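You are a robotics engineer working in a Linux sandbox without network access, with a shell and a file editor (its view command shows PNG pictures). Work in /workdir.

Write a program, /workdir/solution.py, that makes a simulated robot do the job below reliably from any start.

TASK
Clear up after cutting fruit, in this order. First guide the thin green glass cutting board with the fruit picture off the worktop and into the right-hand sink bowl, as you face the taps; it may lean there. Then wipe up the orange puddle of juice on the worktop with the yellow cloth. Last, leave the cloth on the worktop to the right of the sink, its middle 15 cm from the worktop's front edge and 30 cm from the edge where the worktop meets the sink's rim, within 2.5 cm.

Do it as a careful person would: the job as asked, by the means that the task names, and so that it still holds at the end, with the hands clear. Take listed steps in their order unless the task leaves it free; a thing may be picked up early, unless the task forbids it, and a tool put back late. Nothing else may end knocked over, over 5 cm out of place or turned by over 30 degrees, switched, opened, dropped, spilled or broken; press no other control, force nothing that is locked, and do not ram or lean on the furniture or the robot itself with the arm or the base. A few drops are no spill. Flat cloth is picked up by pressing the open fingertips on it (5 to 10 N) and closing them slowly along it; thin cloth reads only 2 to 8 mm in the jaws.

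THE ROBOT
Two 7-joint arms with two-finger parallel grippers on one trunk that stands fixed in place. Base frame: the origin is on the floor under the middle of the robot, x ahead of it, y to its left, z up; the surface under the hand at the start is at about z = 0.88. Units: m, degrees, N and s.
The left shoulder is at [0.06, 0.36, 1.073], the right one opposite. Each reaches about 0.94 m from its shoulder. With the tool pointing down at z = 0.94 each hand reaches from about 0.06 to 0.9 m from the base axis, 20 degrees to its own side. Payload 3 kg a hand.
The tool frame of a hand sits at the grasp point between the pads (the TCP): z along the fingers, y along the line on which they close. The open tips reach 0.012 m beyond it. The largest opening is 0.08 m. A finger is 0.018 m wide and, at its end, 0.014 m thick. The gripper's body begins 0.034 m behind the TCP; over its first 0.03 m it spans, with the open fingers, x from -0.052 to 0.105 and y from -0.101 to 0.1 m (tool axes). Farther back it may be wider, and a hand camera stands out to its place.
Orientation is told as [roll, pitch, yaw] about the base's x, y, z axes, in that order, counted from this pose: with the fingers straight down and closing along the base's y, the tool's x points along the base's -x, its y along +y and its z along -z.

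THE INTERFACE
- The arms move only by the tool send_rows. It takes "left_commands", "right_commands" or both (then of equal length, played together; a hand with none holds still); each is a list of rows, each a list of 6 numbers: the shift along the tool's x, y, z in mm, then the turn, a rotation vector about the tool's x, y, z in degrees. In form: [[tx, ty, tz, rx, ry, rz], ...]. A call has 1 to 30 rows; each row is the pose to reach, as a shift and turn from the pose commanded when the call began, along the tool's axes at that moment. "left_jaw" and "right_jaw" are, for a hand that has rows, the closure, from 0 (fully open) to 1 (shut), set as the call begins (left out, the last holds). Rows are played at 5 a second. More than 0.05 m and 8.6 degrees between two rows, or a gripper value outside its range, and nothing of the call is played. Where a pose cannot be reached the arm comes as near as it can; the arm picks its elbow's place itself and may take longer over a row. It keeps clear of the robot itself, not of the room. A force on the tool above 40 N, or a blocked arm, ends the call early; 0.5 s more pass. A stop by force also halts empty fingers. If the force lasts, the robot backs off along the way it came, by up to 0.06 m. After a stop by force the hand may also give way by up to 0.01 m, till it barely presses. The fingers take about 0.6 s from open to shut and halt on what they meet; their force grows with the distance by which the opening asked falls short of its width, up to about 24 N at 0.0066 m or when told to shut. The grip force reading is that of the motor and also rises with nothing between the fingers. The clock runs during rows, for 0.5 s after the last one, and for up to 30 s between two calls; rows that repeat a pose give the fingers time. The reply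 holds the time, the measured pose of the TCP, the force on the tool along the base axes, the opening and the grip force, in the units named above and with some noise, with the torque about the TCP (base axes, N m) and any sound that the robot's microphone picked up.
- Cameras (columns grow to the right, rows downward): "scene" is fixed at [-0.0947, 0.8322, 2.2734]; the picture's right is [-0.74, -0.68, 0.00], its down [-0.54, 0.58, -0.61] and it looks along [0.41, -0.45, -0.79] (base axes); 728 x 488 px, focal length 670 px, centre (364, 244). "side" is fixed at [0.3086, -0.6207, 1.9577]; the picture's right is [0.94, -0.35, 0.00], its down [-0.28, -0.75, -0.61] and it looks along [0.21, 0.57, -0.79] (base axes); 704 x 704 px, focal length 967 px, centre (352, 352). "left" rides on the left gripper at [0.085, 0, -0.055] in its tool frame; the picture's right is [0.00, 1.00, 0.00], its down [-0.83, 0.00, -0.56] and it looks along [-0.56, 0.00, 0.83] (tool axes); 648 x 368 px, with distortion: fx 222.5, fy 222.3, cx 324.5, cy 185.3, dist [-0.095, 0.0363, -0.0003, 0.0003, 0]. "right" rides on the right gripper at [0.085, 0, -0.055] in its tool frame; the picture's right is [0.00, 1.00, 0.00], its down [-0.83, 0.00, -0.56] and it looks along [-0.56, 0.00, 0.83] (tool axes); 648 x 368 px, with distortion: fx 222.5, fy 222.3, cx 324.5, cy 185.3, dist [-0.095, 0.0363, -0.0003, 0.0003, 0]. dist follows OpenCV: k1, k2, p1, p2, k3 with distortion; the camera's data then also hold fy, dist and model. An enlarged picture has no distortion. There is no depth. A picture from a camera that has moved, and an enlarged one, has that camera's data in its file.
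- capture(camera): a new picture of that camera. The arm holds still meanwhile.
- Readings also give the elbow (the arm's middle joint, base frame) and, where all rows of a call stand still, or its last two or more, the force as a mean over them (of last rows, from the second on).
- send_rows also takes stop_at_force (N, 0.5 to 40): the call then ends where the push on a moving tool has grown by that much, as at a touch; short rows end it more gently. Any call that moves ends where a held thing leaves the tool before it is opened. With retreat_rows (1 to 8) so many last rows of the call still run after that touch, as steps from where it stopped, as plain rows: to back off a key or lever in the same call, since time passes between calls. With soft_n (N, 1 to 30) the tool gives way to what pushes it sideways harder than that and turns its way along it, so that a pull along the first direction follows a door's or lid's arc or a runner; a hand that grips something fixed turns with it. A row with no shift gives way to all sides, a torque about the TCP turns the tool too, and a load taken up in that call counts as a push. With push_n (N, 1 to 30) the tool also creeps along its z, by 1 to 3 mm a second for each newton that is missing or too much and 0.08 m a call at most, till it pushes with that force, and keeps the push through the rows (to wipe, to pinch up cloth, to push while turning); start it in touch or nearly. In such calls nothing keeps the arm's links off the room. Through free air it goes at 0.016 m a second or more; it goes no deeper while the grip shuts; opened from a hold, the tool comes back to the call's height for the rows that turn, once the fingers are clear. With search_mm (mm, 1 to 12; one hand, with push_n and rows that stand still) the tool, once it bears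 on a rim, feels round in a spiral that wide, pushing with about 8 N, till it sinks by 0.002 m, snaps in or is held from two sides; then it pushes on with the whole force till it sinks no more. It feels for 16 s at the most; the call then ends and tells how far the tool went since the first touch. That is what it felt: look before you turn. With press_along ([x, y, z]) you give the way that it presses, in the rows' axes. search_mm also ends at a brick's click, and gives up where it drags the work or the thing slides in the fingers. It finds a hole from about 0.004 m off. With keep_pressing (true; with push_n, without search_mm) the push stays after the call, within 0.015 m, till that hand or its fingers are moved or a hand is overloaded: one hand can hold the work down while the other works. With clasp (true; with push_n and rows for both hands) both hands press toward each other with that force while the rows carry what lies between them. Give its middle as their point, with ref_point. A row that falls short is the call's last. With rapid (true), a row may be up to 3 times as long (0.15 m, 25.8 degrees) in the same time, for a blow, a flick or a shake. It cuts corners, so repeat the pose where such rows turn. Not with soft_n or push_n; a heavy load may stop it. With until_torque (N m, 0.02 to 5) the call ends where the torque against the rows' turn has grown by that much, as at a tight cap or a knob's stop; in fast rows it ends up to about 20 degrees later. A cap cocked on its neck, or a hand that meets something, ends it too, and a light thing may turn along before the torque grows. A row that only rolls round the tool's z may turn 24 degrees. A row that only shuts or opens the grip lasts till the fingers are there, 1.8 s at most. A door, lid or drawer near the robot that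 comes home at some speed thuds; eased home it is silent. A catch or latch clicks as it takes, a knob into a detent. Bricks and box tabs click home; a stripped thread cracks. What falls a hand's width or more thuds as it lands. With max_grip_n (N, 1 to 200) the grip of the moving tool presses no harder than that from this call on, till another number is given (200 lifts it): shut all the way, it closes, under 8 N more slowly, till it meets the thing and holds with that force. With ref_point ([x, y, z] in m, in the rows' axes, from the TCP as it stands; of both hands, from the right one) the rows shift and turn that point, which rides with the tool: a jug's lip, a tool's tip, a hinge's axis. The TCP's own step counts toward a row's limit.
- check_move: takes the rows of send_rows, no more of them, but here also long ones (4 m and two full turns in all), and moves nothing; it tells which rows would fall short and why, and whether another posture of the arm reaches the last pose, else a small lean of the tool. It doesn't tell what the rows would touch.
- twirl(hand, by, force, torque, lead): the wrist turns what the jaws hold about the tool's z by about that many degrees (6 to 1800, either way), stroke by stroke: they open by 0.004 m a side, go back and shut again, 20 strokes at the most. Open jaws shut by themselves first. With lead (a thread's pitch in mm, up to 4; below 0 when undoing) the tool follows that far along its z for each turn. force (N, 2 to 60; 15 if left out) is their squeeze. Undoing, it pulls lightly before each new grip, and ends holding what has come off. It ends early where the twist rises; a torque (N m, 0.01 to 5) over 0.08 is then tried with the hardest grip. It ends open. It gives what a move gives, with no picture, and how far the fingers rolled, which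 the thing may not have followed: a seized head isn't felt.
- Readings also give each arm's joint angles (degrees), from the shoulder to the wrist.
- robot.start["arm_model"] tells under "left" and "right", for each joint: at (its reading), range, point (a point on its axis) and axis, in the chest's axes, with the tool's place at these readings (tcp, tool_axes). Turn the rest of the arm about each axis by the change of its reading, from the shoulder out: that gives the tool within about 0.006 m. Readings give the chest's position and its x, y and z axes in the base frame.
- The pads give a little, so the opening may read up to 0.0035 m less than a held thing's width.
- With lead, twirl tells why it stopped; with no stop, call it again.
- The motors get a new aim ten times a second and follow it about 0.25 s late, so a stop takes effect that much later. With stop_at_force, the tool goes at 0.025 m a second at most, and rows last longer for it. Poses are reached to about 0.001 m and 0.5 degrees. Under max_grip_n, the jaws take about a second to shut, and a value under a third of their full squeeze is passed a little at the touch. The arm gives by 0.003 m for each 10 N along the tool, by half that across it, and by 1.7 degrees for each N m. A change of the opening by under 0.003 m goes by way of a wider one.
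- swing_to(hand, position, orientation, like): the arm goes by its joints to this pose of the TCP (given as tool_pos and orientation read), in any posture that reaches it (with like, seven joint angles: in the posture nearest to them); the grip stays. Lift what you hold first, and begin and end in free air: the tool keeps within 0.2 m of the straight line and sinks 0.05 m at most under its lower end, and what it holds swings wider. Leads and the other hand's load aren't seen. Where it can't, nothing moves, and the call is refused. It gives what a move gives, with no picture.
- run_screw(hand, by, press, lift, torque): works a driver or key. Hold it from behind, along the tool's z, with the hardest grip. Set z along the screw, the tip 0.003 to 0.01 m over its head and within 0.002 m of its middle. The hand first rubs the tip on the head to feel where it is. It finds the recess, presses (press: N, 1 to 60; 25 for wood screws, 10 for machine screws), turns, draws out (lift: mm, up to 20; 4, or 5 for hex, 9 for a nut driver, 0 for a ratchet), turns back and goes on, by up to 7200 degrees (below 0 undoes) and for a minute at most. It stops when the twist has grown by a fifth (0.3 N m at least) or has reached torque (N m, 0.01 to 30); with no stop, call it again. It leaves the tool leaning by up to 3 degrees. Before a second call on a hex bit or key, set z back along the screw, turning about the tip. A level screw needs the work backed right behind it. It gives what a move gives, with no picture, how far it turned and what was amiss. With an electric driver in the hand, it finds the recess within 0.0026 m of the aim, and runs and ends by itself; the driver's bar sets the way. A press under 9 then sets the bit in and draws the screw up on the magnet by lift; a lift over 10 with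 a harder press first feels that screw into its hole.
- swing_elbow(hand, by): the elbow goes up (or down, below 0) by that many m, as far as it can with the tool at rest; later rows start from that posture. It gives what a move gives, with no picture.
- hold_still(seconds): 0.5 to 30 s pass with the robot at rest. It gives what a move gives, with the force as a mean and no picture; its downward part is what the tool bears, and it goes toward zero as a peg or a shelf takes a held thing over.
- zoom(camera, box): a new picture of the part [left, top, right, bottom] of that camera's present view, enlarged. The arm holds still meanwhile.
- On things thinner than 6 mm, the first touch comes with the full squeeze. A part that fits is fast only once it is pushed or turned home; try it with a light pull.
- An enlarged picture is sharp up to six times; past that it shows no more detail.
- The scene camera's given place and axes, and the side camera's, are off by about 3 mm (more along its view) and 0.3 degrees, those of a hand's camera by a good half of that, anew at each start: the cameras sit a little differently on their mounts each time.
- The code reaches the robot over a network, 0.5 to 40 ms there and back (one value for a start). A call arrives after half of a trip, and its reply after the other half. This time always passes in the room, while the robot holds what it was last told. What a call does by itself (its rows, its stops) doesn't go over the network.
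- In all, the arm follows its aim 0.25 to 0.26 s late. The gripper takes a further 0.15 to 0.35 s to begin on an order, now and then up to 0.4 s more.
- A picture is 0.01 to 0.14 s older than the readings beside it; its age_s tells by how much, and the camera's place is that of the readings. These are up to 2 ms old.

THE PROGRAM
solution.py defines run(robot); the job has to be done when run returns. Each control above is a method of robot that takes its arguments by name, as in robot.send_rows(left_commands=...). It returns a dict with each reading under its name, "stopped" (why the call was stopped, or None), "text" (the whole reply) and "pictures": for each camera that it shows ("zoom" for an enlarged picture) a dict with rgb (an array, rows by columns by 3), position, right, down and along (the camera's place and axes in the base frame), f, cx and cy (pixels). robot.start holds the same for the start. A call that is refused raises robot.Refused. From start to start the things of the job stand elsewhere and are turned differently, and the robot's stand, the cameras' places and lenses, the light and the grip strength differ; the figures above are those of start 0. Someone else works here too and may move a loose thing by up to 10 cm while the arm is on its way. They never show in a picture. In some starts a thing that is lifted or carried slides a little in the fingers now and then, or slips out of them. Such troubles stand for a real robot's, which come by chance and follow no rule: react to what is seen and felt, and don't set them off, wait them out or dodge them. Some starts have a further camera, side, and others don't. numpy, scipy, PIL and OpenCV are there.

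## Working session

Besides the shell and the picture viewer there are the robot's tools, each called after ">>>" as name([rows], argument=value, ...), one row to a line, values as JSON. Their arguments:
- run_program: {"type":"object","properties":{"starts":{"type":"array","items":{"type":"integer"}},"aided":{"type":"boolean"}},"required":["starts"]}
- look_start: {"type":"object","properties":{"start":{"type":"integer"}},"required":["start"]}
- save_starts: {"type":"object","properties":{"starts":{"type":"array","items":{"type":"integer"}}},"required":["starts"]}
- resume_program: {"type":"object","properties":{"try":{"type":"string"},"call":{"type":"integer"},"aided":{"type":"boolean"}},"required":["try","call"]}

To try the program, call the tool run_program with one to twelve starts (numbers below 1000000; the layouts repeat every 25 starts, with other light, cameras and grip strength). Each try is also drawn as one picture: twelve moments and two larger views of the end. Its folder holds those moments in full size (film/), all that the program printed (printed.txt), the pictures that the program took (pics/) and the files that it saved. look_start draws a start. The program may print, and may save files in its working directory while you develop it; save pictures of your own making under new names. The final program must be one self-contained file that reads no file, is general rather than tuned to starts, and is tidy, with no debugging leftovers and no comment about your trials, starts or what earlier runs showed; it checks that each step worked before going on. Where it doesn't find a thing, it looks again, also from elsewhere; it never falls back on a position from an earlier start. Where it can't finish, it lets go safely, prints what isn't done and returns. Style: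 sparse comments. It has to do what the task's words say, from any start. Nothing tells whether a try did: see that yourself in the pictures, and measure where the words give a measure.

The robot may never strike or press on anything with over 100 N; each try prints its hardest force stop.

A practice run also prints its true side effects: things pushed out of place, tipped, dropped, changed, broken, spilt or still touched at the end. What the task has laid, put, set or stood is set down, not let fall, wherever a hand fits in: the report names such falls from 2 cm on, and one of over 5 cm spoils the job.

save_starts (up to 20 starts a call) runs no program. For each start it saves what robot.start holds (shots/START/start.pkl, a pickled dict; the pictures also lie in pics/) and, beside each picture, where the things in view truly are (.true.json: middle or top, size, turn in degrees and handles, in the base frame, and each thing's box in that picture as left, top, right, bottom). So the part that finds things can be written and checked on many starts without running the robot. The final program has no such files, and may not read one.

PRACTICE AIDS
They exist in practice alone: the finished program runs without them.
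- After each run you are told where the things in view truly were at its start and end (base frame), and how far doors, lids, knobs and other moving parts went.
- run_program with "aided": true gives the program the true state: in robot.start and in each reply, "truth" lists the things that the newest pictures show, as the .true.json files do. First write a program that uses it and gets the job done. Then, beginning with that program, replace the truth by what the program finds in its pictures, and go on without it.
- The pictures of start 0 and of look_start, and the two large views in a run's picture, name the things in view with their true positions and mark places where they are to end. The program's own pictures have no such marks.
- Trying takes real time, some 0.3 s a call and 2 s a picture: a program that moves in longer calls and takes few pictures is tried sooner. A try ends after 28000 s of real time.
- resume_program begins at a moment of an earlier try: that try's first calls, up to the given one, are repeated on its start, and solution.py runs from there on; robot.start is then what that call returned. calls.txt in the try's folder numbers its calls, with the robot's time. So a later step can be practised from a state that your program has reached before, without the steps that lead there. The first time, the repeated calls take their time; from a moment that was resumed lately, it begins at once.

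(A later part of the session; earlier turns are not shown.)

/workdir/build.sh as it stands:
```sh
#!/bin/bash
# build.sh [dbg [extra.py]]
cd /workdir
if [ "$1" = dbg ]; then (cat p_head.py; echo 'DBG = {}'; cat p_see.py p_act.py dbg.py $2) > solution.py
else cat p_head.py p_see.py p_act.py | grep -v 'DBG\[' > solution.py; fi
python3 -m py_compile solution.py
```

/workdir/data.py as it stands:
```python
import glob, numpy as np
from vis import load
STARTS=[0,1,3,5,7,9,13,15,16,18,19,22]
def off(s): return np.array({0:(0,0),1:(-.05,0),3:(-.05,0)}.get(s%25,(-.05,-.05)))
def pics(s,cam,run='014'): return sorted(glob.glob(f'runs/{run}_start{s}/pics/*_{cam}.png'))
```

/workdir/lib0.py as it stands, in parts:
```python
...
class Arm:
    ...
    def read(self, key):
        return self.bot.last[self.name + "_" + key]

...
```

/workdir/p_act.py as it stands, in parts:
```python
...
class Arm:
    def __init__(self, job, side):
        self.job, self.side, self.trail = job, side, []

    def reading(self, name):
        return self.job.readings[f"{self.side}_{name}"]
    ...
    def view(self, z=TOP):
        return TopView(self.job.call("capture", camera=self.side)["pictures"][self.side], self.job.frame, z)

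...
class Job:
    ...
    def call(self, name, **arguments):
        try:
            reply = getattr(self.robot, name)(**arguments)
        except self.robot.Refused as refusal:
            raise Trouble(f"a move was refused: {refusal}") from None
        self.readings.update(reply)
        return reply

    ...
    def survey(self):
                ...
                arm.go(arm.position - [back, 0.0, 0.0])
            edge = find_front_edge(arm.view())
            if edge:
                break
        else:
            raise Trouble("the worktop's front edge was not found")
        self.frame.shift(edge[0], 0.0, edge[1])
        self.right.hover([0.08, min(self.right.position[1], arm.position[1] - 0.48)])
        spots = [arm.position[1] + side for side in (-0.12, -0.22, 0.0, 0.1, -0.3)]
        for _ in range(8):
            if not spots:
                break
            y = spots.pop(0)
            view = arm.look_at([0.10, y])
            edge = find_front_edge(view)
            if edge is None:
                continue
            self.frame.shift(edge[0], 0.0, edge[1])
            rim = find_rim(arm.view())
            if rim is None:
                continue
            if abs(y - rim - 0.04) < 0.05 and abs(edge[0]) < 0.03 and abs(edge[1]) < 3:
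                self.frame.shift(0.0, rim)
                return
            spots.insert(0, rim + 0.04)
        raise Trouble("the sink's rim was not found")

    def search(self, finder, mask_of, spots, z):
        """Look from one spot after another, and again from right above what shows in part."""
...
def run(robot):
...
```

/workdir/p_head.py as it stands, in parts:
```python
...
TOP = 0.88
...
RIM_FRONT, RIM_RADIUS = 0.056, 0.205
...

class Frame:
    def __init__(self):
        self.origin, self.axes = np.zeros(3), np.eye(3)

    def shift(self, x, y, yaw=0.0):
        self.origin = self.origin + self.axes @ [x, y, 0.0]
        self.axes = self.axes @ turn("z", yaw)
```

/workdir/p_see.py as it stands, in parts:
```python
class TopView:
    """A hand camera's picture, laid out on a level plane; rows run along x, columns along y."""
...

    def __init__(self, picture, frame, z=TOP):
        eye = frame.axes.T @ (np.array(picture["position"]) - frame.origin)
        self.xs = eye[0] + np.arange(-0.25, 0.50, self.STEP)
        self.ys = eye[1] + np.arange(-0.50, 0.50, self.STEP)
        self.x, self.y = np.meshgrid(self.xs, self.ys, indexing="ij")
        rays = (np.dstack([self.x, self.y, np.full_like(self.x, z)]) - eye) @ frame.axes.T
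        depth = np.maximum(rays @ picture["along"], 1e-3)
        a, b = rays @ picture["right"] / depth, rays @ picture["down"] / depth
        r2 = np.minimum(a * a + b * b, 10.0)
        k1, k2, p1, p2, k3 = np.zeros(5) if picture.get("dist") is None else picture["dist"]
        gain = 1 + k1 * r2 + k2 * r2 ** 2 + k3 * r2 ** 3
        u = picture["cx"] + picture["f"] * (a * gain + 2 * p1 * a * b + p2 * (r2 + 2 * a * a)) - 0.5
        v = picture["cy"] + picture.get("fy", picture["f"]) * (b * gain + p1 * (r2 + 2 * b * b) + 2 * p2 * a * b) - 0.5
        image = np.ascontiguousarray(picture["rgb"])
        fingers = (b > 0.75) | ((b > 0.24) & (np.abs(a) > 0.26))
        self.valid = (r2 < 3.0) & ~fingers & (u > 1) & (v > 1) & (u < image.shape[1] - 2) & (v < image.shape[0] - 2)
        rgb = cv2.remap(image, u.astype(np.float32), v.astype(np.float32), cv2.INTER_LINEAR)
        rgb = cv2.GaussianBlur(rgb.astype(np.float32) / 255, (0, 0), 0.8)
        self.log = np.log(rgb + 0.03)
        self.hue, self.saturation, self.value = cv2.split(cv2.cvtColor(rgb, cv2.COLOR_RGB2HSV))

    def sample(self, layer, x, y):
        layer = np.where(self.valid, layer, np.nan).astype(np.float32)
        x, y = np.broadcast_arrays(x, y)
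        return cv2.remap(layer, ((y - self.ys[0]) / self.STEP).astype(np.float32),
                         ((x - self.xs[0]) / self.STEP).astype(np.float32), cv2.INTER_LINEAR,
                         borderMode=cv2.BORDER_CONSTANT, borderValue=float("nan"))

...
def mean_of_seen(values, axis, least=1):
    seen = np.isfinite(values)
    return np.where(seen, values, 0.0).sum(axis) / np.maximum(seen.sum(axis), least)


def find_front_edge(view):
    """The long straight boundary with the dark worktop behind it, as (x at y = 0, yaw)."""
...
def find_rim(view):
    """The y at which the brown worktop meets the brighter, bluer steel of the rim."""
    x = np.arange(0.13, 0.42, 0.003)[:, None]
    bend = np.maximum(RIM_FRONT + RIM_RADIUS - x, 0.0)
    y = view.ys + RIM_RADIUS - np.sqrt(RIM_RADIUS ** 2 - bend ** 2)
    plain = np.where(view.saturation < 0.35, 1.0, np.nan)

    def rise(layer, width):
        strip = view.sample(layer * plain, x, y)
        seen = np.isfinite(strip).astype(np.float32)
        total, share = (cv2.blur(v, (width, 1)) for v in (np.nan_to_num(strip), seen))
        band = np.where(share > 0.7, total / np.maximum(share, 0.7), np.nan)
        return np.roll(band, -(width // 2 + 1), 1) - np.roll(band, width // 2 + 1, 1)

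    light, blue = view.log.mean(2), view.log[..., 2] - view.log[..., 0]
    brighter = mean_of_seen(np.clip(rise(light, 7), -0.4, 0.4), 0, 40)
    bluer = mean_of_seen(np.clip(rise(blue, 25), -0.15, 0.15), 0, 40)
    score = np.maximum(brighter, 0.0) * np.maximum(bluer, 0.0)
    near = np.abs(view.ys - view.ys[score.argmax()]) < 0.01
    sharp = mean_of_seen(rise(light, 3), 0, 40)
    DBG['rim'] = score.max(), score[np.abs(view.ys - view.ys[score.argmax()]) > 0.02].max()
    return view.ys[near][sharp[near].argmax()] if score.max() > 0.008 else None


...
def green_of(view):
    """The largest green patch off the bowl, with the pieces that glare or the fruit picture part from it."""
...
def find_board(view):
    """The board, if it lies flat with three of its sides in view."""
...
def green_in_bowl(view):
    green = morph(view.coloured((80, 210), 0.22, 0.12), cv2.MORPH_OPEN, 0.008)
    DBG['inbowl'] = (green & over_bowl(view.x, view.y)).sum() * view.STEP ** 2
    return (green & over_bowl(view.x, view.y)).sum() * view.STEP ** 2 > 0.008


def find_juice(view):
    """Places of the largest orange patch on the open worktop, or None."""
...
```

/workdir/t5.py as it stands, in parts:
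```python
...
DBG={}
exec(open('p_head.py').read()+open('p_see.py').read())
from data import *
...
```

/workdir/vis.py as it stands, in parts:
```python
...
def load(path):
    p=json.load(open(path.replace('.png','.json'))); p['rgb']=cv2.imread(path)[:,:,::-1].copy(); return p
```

```bash
cd /workdir && python3 - <<'E'
s=open('p_head.py').read()
s=s.replace('''class Frame:''','''def white_balance(picture):
    """Gains that turn the picture's median colour grey, as worktop, steel and tiles nearly are."""
    rgb = picture["rgb"].reshape(-1, 3) + 8.0
    cast = np.median(rgb / rgb[:, 1:2], 0)
    return (cast.max() / cast).astype(np.float32)


class Frame:''')
open('p_head.py','w').write(s)
s=open('p_see.py').read()
s=s.replace("def __init__(self, picture, frame, z=TOP):","def __init__(self, picture, balance, frame, z):")
s=s.replace("rgb = cv2.GaussianBlur(rgb.astype(np.float32) / 255, (0, 0), 0.8)","rgb = cv2.GaussianBlur(np.minimum(rgb.astype(np.float32) * balance / 255, 1.0), (0, 0), 0.8)")
open('p_see.py','w').write(s)
s=open('p_act.py').read()
s=s.replace('''        self.job, self.side, self.trail = job, side, []
''','''        self.job, self.side, self.trail = job, side, []
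        self.balance = white_balance(job.readings["pictures"][side])
''')
s=s.replace('''        return TopView(self.job.call("capture", camera=self.side)["pictures"][self.side], self.job.frame, z)''','''        picture = self.job.call("capture", camera=self.side)["pictures"][self.side]
        return TopView(picture, self.balance, self.job.frame, z)''')
open('p_act.py','w').write(s)
E
cat > tl.py <<'E'
DBG={}
exec(open('p_head.py').read()+open('p_see.py').read())
from data import *
import re,sys,time,os
def shots(run,who):
    L=open(run+'/trace.txt').read().split('\n'); out=[]; n={'left':0,'right':0}
    fr=Frame()
    for l in L:
        if l.startswith('FRAME'):
            v=[float(x) for x in re.findall(r'-?\d+\.?\d*(?:e-?\d+)?',l)]; fr.shift(v[0],v[1],v[3])
        m=re.match(r'(\d+) pic (\w+) (\S+)',l)
        if m:
            n[m[2]]+=1
            if re.search(who,m[3]): out.append((int(m[1]),m[3],sorted(glob.glob(f'{run}/pics/*_{m[2]}.png'))[n[m[2]]]))
    return fr,out
def V(f,fr,z=TOP):
    d,b=os.path.split(f)
    return TopView(load(f),white_balance(load(d+'/000_'+b.split('_')[1])),fr,z)
def show(v,m=None):
    rgb=cv2.cvtColor(cv2.merge([v.hue,v.saturation,v.value]),cv2.COLOR_HSV2BGR)*255
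    rgb[~v.valid]*=0.3
    im=rgb.clip(0,255).astype('u1')
    if m is not None:
        cv2.drawContours(im,cv2.findContours(m.astype('u1'),cv2.RETR_LIST,cv2.CHAIN_APPROX_NONE)[0],-1,(0,0,255),1)
    return im[::-1,::-1][20:470,80:590]
def sheet(ims,cols,w=320):
    ims=[cv2.resize(i,(w,int(w*450/510)),interpolation=cv2.INTER_AREA) for i in ims]
    while len(ims)%cols: ims.append(ims[0]*0)
    cv2.imwrite('pics/o.png',np.vstack([np.hstack(ims[i:i+cols]) for i in range(0,len(ims),cols)]))
E
cat > t11.py <<'E'
exec(open('tl.py').read())
def one(run):
    s=int(run.split('start')[1]); O=off(s)+[.48,.17]
    fr,o=shots(run,'.')
    tf=Frame(); tf.shift(*O)
    out=[run[5:]]
    sv=[f for n,w,f in o if 'survey' in w]
    e0=find_front_edge(V(sv[0],Frame())); s0=DBG['front']
    v=V(sv[-1],tf); e=find_front_edge(v); r=find_rim(v)
    out.append('edge %.2f %.2f %+.1f %+.1f rim %+.1f %.3f/%.3f'%(s0,DBG['front'],e[0]*1e3,e[1],r*1e3,*DBG['rim']))
    b=[(find_board(V(f,fr,.884)),DBG['board']) for n,w,f in o if 'locate_board' in w][:2]
    out.append('board '+' '.join('%s %.2f %.3f'%('ok' if x else 'NO',np.sort(d[0])[1],d[1]) for x,d in b))
    for n,w,f in [x for x in o if 'board_in_bowl' in x[1]][:1]:
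        v=V(f,fr,.83); green_in_bowl(v); out.append('bowl %.3f %s'%(DBG['inbowl'],green_of(v) is None))
    for n,w,f in [x for x in o if 'locate_cloth' in x[1]][:1]:
        v=V(f,fr,.83); green_in_bowl(v); out.append('empty %.3f'%DBG['inbowl'])
    out.append('juice '+' '.join(str(0 if j is None else len(j)) for j in [find_juice(V(f,fr)) for n,w,f in o if 'locate_juice' in w]))
    return ' | '.join(out)
from multiprocessing import Pool
if __name__=='__main__':
    with Pool(6) as p:
        for l in p.imap(one,sorted(sum([glob.glob(a) for a in sys.argv[1:]],[]))): print(l)
E
python3 t11.py 'runs/017*' 'runs/018*'
```

```text
017_start25 | edge 1.00 0.83 +2.4 -0.1 rim -1.2 0.036/0.011 | board ok 1.00 1.008 ok 1.00 1.005 | bowl 0.026 True | empty 0.000 | juice 1862
017_start26 | edge 0.93 0.80 +1.9 +0.6 rim +1.4 0.032/0.010 | board ok 1.00 0.993 ok 1.00 0.990 | bowl 0.025 True | empty 0.000 | juice 1876 0 0
017_start27 | edge 0.85 0.79 -0.8 -0.1 rim +0.2 0.030/0.013 | board ok 1.00 0.996 ok 1.00 0.990 | bowl 0.026 True | empty 0.000 | juice 2005 0 0
017_start28 | edge 1.05 0.79 -0.9 +0.2 rim +1.0 0.037/0.013 | board ok 1.01 0.995 ok 1.01 0.993 | bowl 0.024 True | empty 0.000 | juice 1923 0 0
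017_start29 | edge 0.86 0.80 +0.5 +0.1 rim +0.0 0.036/0.012 | board ok 1.00 0.990 ok 1.01 0.989 | bowl 0.024 True | empty 0.000 | juice 1954 0 0
017_start30 | edge 0.96 0.77 +2.5 -0.1 rim +1.4 0.035/0.010 | board ok 1.00 0.997 ok 1.00 0.991 | bowl 0.024 True | empty 0.000 | juice 1920 0 0
017_start31 | edge 0.99 0.80 -0.1 -0.0 rim +0.1 0.032/0.011 | board ok 1.00 0.990 ok 1.01 0.987 | bowl 0.025 True | empty 0.000 | juice 2000 0 0
017_start32 | edge 0.95 0.81 -4.3 -0.1 rim +1.1 0.044/0.011 | board ok 1.01 1.002 ok 1.01 0.994 | bowl 0.022 True | empty 0.000 | juice 1958 0 0
018_start33 | edge 0.92 0.78 +1.0 -0.1 rim +1.0 0.036/0.010 | board ok 0.99 0.997 ok 1.00 0.992 | bowl 0.025 True | empty 0.000 | juice 1872 0 0
018_start34 | edge 0.88 0.78 +1.4 -0.2 rim -0.3 0.036/0.011 | board ok 1.00 1.004 ok 1.01 1.001 | bowl 0.024 True | empty 0.000 | juice 1900 0 0
018_start35 | edge 0.93 0.77 -0.8 +0.2 rim +0.0 0.034/0.011 | board ok 1.00 1.001 ok 1.00 1.001 | juice 
018_start36 | edge 1.02 0.82 -1.4 +0.1 rim +0.4 0.035/0.009 | board ok 1.00 1.001 ok 0.99 0.996 | bowl 0.025 True | empty 0.000 | juice 1870 0 0
018_start37 | edge 0.86 0.81 -0.2 -0.1 rim +2.4 0.032/0.009 | board ok 1.00 1.006 ok 1.00 1.002 | bowl 0.024 True | empty 0.000 | juice 1941 0 0
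018_start38 | edge 0.91 0.77 +1.7 -0.3 rim -2.3 0.037/0.010 | board ok 1.00 0.998 ok 1.00 0.992 | bowl 0.022 True | empty 0.000 | juice 1947 0 0
018_start39 | edge 0.88 0.83 -2.3 -0.1 rim +2.5 0.014/0.011 | board ok 0.99 1.007 ok 0.99 1.002 | bowl 0.027 True | empty 0.000 | juice 
018_start40 | edge 1.00 0.84 -0.8 -0.1 rim -0.9 0.044/0.013 | board ok 1.00 0.983 ok 1.00 0.979 | bowl 0.023 True | empty 0.000 | juice 1986 0 0
018_start41 | edge 0.98 0.81 +0.8 -0.1 rim +0.5 0.036/0.011 | board ok 1.00 0.999 ok 0.99 0.992 | bowl 0.025 True | empty 0.000 | juice 1851 0 0
018_start42 | edge 0.87 0.79 -0.3 -0.0 rim -1.6 0.045/0.013 | board ok 1.00 0.992 ok 1.00 0.990 | bowl 0.020 True | empty 0.000 | juice 1972 0 0 0 0
018_start50 | edge 1.05 0.84 -0.0 -0.1 rim +0.1 0.029/0.012 | board ok 1.00 1.003 ok 1.00 0.999 | bowl 0.025 True | empty 0.000 | juice 1881 0 0
018_start51 | edge 0.95 0.80 +0.1 -0.0 rim +2.7 0.040/0.013 | board ok 1.01 0.992 ok 1.00 0.988 | bowl 0.025 True | empty 0.000 | juice 1947 0 0
```

```bash
cd /workdir && cat > t12.py <<'E'
exec(open('tl.py').read())
ims=[]
for run in ['runs/018_start39','runs/018_start35','runs/018_start42','runs/018_start50']:
    s=int(run.split('start')[1]); tf=Frame(); tf.shift(*(off(s)+[.48,.17]))
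    fr,o=shots(run,'survey')
    v=V(o[-1][2],tf); print(run,[(round(find_rim(V(f,tf)),4),np.round(DBG['rim'],3)) for n,w,f in o[1:]])
    im=show(v); im=(255*(im/255)**0.7).astype('u1'); ims.append(im)
    x=np.arange(0.13, 0.42, 0.003)[:, None]
    bend = np.maximum(RIM_FRONT + RIM_RADIUS - x, 0.0)
    ys=np.arange(-0.06,0.0601,0.006); y = ys + RIM_RADIUS - np.sqrt(RIM_RADIUS ** 2 - bend ** 2)
    for L in (v.log.mean(2),v.log[...,2]-v.log[...,0]): print(' '.join('%5.2f'%a for a in np.nanmean(v.sample(L,x,y),0)))
sheet(ims,2,600)
E
python3 t12.py; grep "find_rim" runs/018_start39/trace.txt
```

```text
runs/018_start39 [(np.float64(0.0021), array([0.013, 0.011])), (np.float64(0.0025), array([0.014, 0.011]))]
-1.15 -1.12 -1.13 -1.16 -1.12 -1.14 -1.19 -1.20 -1.20 -1.21 -1.22 -0.55 -0.85 -0.65 -0.72 -0.70 -0.71 -0.86 -0.96 -1.06 -1.10
-0.05 -0.06 -0.06 -0.06 -0.08 -0.08 -0.05 -0.05 -0.05 -0.05  0.02 -0.01  0.03 -0.02  0.02  0.00  0.01  0.05  0.07  0.09  0.10
runs/018_start35 [(np.float64(-0.0001), array([0.032, 0.013])), (np.float64(0.0006), array([0.032, 0.011])), (np.float64(-0.0012), array([0.034, 0.011])), (np.float64(0.0), array([0.034, 0.011]))]
-1.76 -1.74 -1.76 -1.77 -1.75 -1.76 -1.76 -1.76 -1.75 -1.78 -1.39 -1.12 -1.37 -1.23 -1.24 -1.23 -1.25 -1.43 -1.61 -1.62 -1.55
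-0.05 -0.06 -0.06 -0.06 -0.07 -0.07 -0.08 -0.08 -0.07 -0.06  0.01  0.02  0.03  0.02  0.03  0.03  0.03  0.06  0.08  0.08  0.06
runs/018_start42 [(np.float64(-0.0003), array([0.046, 0.012])), (np.float64(-0.0016), array([0.045, 0.013]))]
-1.20 -1.19 -1.20 -1.21 -1.19 -1.20 -1.20 -1.19 -1.18 -1.23 -0.75 -0.66 -0.87 -0.67 -0.69 -0.67 -0.70 -0.87 -0.91 -0.90 -0.88
-0.11 -0.12 -0.12 -0.12 -0.13 -0.13 -0.13 -0.14 -0.14 -0.12 -0.01 -0.00 -0.03 -0.00 -0.00 -0.01  0.01  0.02  0.02  0.01  0.00
runs/018_start50 [(np.float64(-0.0004), array([0.029, 0.012])), (np.float64(0.0001), array([0.029, 0.012]))]
-1.47 -1.46 -1.46 -1.48 -1.46 -1.47 -1.47 -1.46 -1.45 -1.49 -1.18 -0.87 -1.16 -0.94 -0.98 -0.95 -0.98 -1.11 -1.27 -1.29 -1.24
-0.07 -0.07 -0.07 -0.07 -0.08 -0.08 -0.08 -0.08 -0.08 -0.07  0.00  0.00 -0.00 -0.00  0.01  0.00  0.02  0.04  0.05  0.04  0.03
     find_rim 0.12275245582862673 {'rim': (np.float64(0.016739198564274572), np.float64(0.009075873025605447))}
```

View /workdir/pics/o.png

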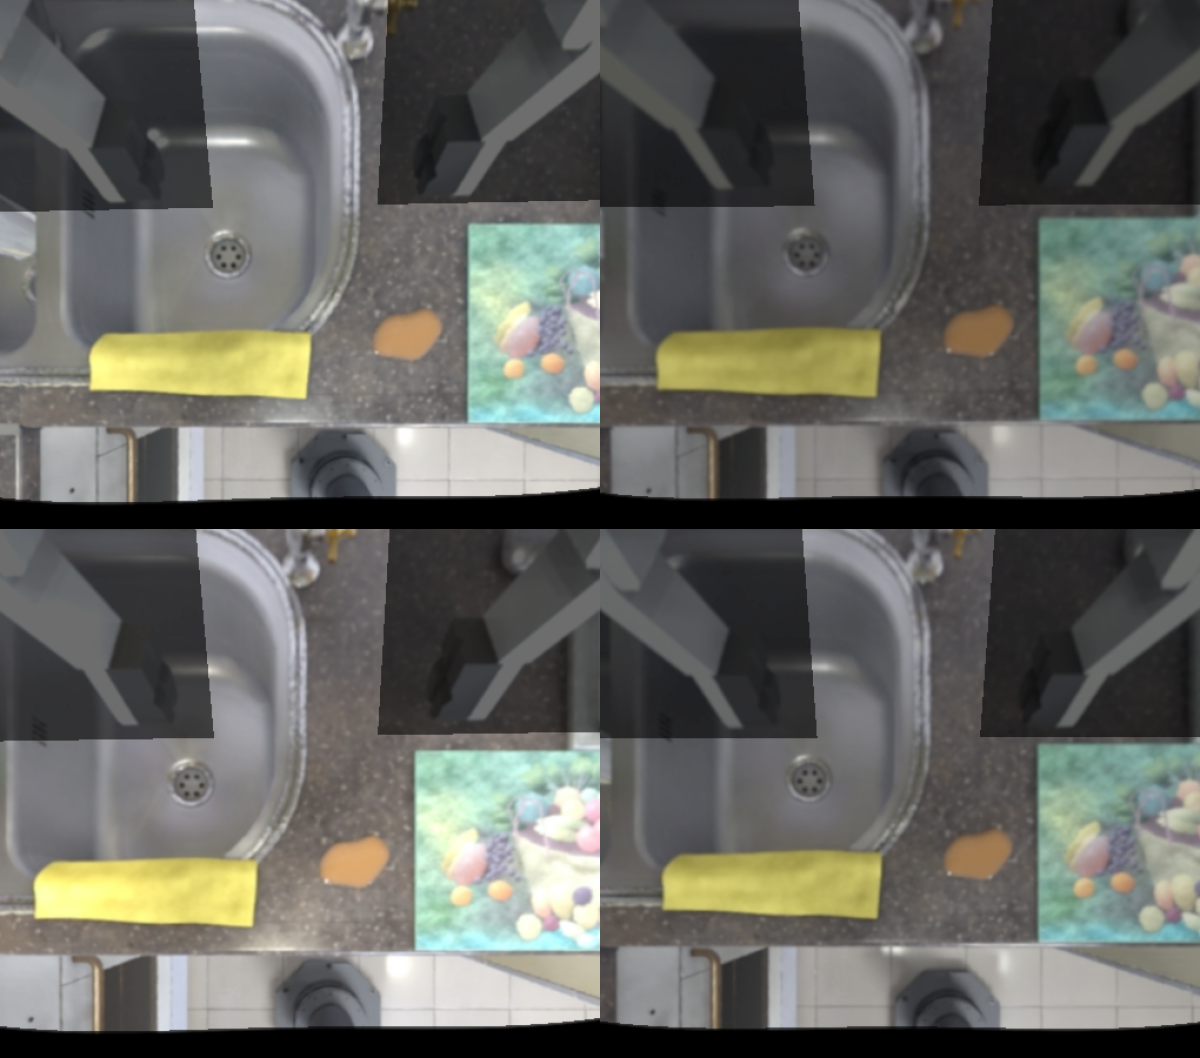

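```bash
cd /workdir && cat > t13.py <<'E'
exec(open('tl.py').read())
def cues(view):
    x = np.arange(0.13, 0.42, 0.003)[:, None]
    bend = np.maximum(RIM_FRONT + RIM_RADIUS - x, 0.0)
    y = view.ys + RIM_RADIUS - np.sqrt(RIM_RADIUS ** 2 - bend ** 2)
    plain = np.where(view.saturation < 0.35, 1.0, np.nan)
    def bands(layer, width):
        strip = view.sample(layer * plain, x, y)
        seen = np.isfinite(strip).astype(np.float32)
        total, share = (cv2.blur(v, (width, 1)) for v in (np.nan_to_num(strip), seen))
        band = np.where(share > 0.7, total / np.maximum(share, 0.7), np.nan)
        return np.roll(band, -(width // 2 + 1), 1) , np.roll(band, width // 2 + 1, 1)
    rise=lambda l,w: np.subtract(*bands(l,w))
    light, blue = view.log.mean(2), view.log[..., 2] - view.log[..., 0]
    brighter = mean_of_seen(np.clip(rise(light, 7), -0.4, 0.4), 0, 40)
    bluer = mean_of_seen(np.clip(rise(blue, 25), -0.15, 0.15), 0, 40)
    brown = mean_of_seen(bands(-blue,25)[1],0,40)
    speck = np.abs(light-cv2.GaussianBlur(light,(0,0),3))
    return brighter,bluer,brown
def one(a):
    run,f=a
    s=int(run.split('start')[1]); tf=Frame(); tf.shift(*(off(s)+[.48,.17]))
    v=V(f,tf); b,u,br=cues(v)
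    out='%s eye %.2f '%(run[5:],v.ys.mean())
    for sc in (np.maximum(b,0)*np.maximum(u,0), np.maximum(b,0)*np.maximum(u,0)*np.clip(br/0.04,0,1), np.maximum(b,0)*np.clip(u,0,0.05)*np.clip(br/0.04,0,1)):
        near=abs(v.ys)<0.02; i=np.where(near,sc,0).argmax(); j=np.where(near,0,sc).argmax()
        out+='| %.4f/%.4f @%.2f '%(sc[i],sc[j],v.ys[j])
    return out+'b %.2f u %.3f br %.3f ; b %.2f u %.3f br %.3f'%(b[i],u[i],br[i],b[j],u[j],br[j])
from multiprocessing import Pool
if __name__=='__main__':
    A=[(r,shots(r,'survey')[1][-1][2]) for r in sorted(glob.glob('runs/01[78]*'))]+[(f'runs/014_start{s}',pics(s,'left')[1]) for s in STARTS[:6]]
    with Pool(6) as p:
        for l in p.imap(one,A): print(l)
E
python3 t13.py
```

```text
017_start25 eye 0.04 | 0.0360/0.0106 @0.41 | 0.0360/0.0035 @0.41 | 0.0191/0.0026 @0.41 b 0.38 u 0.094 br 0.062 ; b 0.16 u 0.067 br 0.014
017_start26 eye 0.07 | 0.0318/0.0105 @0.57 | 0.0318/0.0075 @0.41 | 0.0190/0.0074 @0.41 b 0.38 u 0.084 br 0.131 ; b 0.15 u 0.050 br 0.057
017_start27 eye 0.05 | 0.0295/0.0131 @0.41 | 0.0295/0.0131 @0.41 | 0.0191/0.0070 @0.41 b 0.38 u 0.077 br 0.071 ; b 0.14 u 0.091 br 0.066
017_start28 eye 0.04 | 0.0370/0.0131 @0.41 | 0.0370/0.0068 @0.41 | 0.0188/0.0046 @0.41 b 0.38 u 0.098 br 0.076 ; b 0.18 u 0.071 br 0.021
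017_start29 eye 0.04 | 0.0364/0.0119 @0.41 | 0.0364/0.0119 @0.41 | 0.0188/0.0080 @0.41 b 0.38 u 0.097 br 0.091 ; b 0.16 u 0.072 br 0.042
017_start30 eye 0.01 | 0.0346/0.0098 @0.41 | 0.0346/0.0021 @0.02 | 0.0182/0.0017 @0.02 b 0.36 u 0.094 br 0.063 ; b 0.10 u 0.060 br 0.013
017_start31 eye 0.03 | 0.0318/0.0114 @0.41 | 0.0318/0.0114 @0.41 | 0.0194/0.0066 @0.41 b 0.39 u 0.082 br 0.083 ; b 0.13 u 0.085 br 0.053
017_start32 eye 0.00 | 0.0439/0.0115 @0.41 | 0.0439/0.0091 @0.02 | 0.0193/0.0059 @0.02 b 0.39 u 0.114 br 0.109 ; b 0.12 u 0.078 br 0.048
018_start33 eye 0.01 | 0.0363/0.0096 @0.41 | 0.0363/0.0078 @0.02 | 0.0194/0.0060 @0.02 b 0.39 u 0.094 br 0.091 ; b 0.12 u 0.065 br 0.043
018_start34 eye 0.06 | 0.0363/0.0109 @0.41 | 0.0363/0.0109 @0.41 | 0.0187/0.0076 @0.40 b 0.37 u 0.097 br 0.093 ; b 0.15 u 0.065 br 0.047
018_start35 eye 0.04 | 0.0336/0.0105 @0.42 | 0.0336/0.0022 @0.41 | 0.0185/0.0017 @0.41 b 0.37 u 0.091 br 0.067 ; b 0.16 u 0.064 br 0.008
018_start36 eye 0.06 | 0.0346/0.0087 @0.41 | 0.0346/0.0030 @0.41 | 0.0192/0.0028 @0.41 b 0.38 u 0.090 br 0.065 ; b 0.15 u 0.052 br 0.015
018_start37 eye 0.08 | 0.0323/0.0092 @0.58 | 0.0323/0.0088 @0.41 | 0.0180/0.0081 @0.41 b 0.36 u 0.085 br 0.096 ; b 0.16 u 0.053 br 0.054
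018_start38 eye 0.04 | 0.0372/0.0101 @0.41 | 0.0372/0.0091 @0.41 | 0.0184/0.0075 @0.41 b 0.37 u 0.101 br 0.102 ; b 0.16 u 0.061 br 0.036
018_start39 eye 0.08 | 0.0135/0.0113 @0.58 | 0.0125/0.0090 @0.41 | 0.0125/0.0082 @0.41 b 0.31 u 0.043 br 0.037 ; b 0.16 u 0.053 br 0.045
018_start40 eye 0.05 | 0.0442/0.0131 @0.41 | 0.0442/0.0131 @0.41 | 0.0192/0.0077 @0.41 b 0.38 u 0.115 br 0.103 ; b 0.15 u 0.082 br 0.056
018_start41 eye 0.03 | 0.0361/0.0106 @0.41 | 0.0361/0.0043 @0.02 | 0.0192/0.0032 @0.02 b 0.38 u 0.094 br 0.074 ; b 0.10 u 0.067 br 0.026
018_start42 eye 0.01 | 0.0454/0.0130 @0.41 | 0.0454/0.0128 @0.41 | 0.0192/0.0079 @0.41 b 0.38 u 0.118 br 0.130 ; b 0.16 u 0.079 br 0.040
018_start50 eye 0.04 | 0.0294/0.0117 @0.54 | 0.0294/0.0109 @0.41 | 0.0179/0.0075 @0.41 b 0.36 u 0.082 br 0.078 ; b 0.15 u 0.073 br 0.047
018_start51 eye 0.04 | 0.0398/0.0129 @0.42 | 0.0398/0.0098 @0.41 | 0.0191/0.0062 @0.41 b 0.38 u 0.104 br 0.093 ; b 0.16 u 0.079 br 0.030
014_start0 eye 0.17 | 0.0032/0.0046 @0.02 | 0.0030/0.0044 @0.02 | 0.0030/0.0044 @0.02 b 0.10 u 0.031 br 0.037 ; b 0.13 u 0.037 br 0.038
014_start1 eye 0.15 | 0.0124/0.0137 @0.02 | 0.0124/0.0137 @0.02 | 0.0118/0.0099 @0.02 b 0.24 u 0.052 br 0.078 ; b 0.20 u 0.069 br 0.060
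014_start3 eye 0.19 | 0.0170/0.0189 @0.02 | 0.0170/0.0189 @0.02 | 0.0111/0.0122 @0.02 b 0.22 u 0.076 br 0.055 ; b 0.24 u 0.078 br 0.053
014_start5 eye 0.23 | 0.0198/0.0193 @0.02 | 0.0198/0.0193 @0.02 | 0.0103/0.0100 @0.02 b 0.21 u 0.096 br 0.087 ; b 0.20 u 0.096 br 0.084
014_start7 eye 0.18 | 0.0226/0.0184 @0.02 | 0.0226/0.0184 @0.02 | 0.0117/0.0098 @0.02 b 0.23 u 0.096 br 0.067 ; b 0.20 u 0.094 br 0.061
014_start9 eye 0.14 | 0.0155/0.0146 @0.02 | 0.0155/0.0146 @0.02 | 0.0115/0.0087 @0.02 b 0.23 u 0.068 br 0.098 ; b 0.17 u 0.084 br 0.074
```

```bash
cd /workdir && python3 - <<'E'
s=open('p_see.py').read()
s=s.replace("score = np.maximum(brighter, 0.0) * np.maximum(bluer, 0.0)\n","score = np.maximum(brighter, 0.0) * np.maximum(bluer, 0.0) * (np.abs(view.ys - view.ys.mean()) < 0.25)\n")
open('p_see.py','w').write(s)
s=open('p_act.py').read()
s=s.replace("if abs(y - rim - 0.04) < 0.05 and","if abs(y - rim - 0.03) < 0.025 and").replace("spots.insert(0, rim + 0.04)","spots.insert(0, rim + 0.03)")
s=s.replace("for side in (-0.12, -0.22, 0.0, 0.1, -0.3)]","for side in (-0.14, -0.24, -0.04, 0.08, -0.34)]")
open('p_act.py','w').write(s)
E
./build.sh dbg
grep -h "^[0-9]* [0-9]* [lr] " runs/018_start36/trace.txt | sed 's/<put_board_in_sink//' | cut -c1-150 | sed -n '24,32p;50,66p'
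```

```text
33 45 l go<grip_board [-0.0968, -0.3104, 0.9967] [89.8, -0.3, -90.3] [-0.2, 0.3, 0.1] [0.02, -0.03, 0.02] 0.0479 0.1 
35 50 l feel<grip_board [-0.0961, -0.3094, 0.8842] [89.8, -0.3, -90.4] [-1.5, 0.2, -0.4] [0.02, -0.02, 0.01] 0.0479 0.0 
36 51 l go<grip_board [-0.0833, -0.309, 0.8822] [90.1, 0.3, -90.4] [0.0, 0.6, 0.0] [0.0, 0.03, 0.03] 0.0479 0.0 
37 54 l feel<grip_board [-0.0277, -0.3116, 0.8824] [90.1, 0.4, -90.4] [-0.1, 0.6, -0.2] [-0.01, 0.0, -0.03] 0.0479 0.1 
38 57 l stay<grip_board [-0.0279, -0.3117, 0.8821] [90.0, 0.1, -90.5] [-0.2, 0.4, 0.3] [-0.12, 0.07, 0.2] 0.0036 39.6 
40 62 l stand_board_up<take_board_over [0.1373, -0.3122, 1.1026] [16.0, -0.1, -90.3] [-1.0, -0.6, -8.4] [0.0, 0.25, 0.03] 0.0038 40.3 
41 65 l go<stand_board_up<take_board_over [0.1426, -0.2937, 1.1246] [-0.4, 0.3, -90.7] [-0.7, -0.7, -8.1] [0.01, -0.02, 0.01] 0.0038 40.0 
42 67 l go<carry_board<take_board_over [0.1698, -0.1498, 1.1252] [-0.5, 0.3, -70.1] [0.6, -0.7, -8.7] [0.02, -0.02, 0.01] 0.0038 40.2 
43 72 l go<carry_board<take_board_over [0.1884, 0.0809, 1.1248] [-0.2, 0.0, -0.1] [-0.0, -0.3, -9.3] [0.01, -0.04, -0.02] 0.004 40.1 
61 105 l go<lean_board<take_board_over [0.3011, 0.1445, 0.8614] [0.1, 0.0, 0.0] [0.1, 0.2, -0.2] [-0.02, 0.0, 0.04] 0.0798 0.0 
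62 107 l stay<let_go<leave_board [0.3012, 0.1444, 0.8604] [0.1, 0.0, 0.0] [-0.2, 0.0, -0.2] [-0.02, 0.01, -0.02] 0.0798 0.0 
63 109 l let_go<leave_board [0.3021, 0.1433, 0.9221] [0.0, 0.0, 0.0] [-0.0, -0.7, -1.5] [0.03, 0.0, -0.02] 0.0798 0.1 
64 110 l rise<let_go<leave_board [0.3032, 0.1422, 1.0396] [0.1, 0.0, 0.0] [0.8, 0.8, -0.7] [0.01, 0.05, 0.01] 0.0798 0.1 
65 112 l go<leave_board [0.1589, 0.143, 1.0792] [0.0, 0.0, 0.1] [-0.1, -0.8, 0.0] [-0.04, -0.01, -0.01] 0.0798 0.1 
66 114 l go<park<leave_board [0.0911, 0.2228, 1.1579] [-0.1, 18.0, -0.3] [0.0, 0.0, -0.5] [-0.05, -0.01, 0.02] 0.0798 0.1 
67 116 l go<hover<look_at [0.1489, 0.1825, 1.1635] [0.1, 18.2, 0.2] [-0.2, -0.9, 0.3] [0.0, 0.02, 0.02] 0.0798 0.1 
69 119 l go<hover<look_at [0.1474, -0.064, 1.1609] [-0.1, 18.1, -0.3] [0.6, -0.6, -0.3] [-0.01, -0.01, -0.01] 0.0798 0.1 
71 122 l go<hover<look_at [0.0802, 0.1992, 1.1622] [0.0, 17.8, 0.0] [-0.2, -1.0, 0.4] [0.05, -0.02, 0.02] 0.0798 0.0 
73 124 l go<press<hold_cloth [0.0458, 0.1325, 0.9586] [0.0, 0.0, 1.0] [0.2, -0.3, -0.9] [0.01, 0.04, 0.01] 0.0798 0.0 
74 125 l go<press<hold_cloth [0.0417, 0.1291, 0.9202] [-0.1, 0.0, 1.1] [0.5, -0.0, 0.1] [0.03, -0.01, 0.03] 0.0798 0.1 
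75 127 l feel<press<hold_cloth [0.0408, 0.1274, 0.895] [-0.2, 0.0, 1.0] [0.7, 0.3, 1.8] [-0.1, -0.01, 0.03] 0.0798 0.0 STOP
76 128 l stay<press<hold_cloth [0.0409, 0.1269, 0.8946] [-0.3, -0.1, 1.0] [-1.6, 1.1, 6.9] [-0.08, 0.0, -0.01] 0.0797 0.1 
78 135 l slide<move_cloth<wipe [0.0344, -0.1695, 0.8945] [-0.1, -0.1, 0.3] [-0.4, 1.4, 7.3] [-0.21, 0.0, 0.04] 0.0797 0.1 
79 136 l rise<move_cloth<wipe [0.0345, -0.1715, 0.9772] [0.3, 0.0, 0.2] [0.8, -0.0, -0.1] [0.01, 0.06, 0.01] 0.0798 0.1 
80 138 l go<hover<look_at [0.0744, -0.1007, 1.1598] [0.0, 18.0, -0.3] [0.4, 0.1, 0.0] [0.03, 0.03, -0.03] 0.0798 0.0 
82 140 l go<press<hold_cloth [0.0344, -0.0599, 0.9584] [0.2, 0.5, 1.2] [0.6, 0.1, 0.6] [-0.01, -0.01, 0.02] 0.0798 0.0 
```

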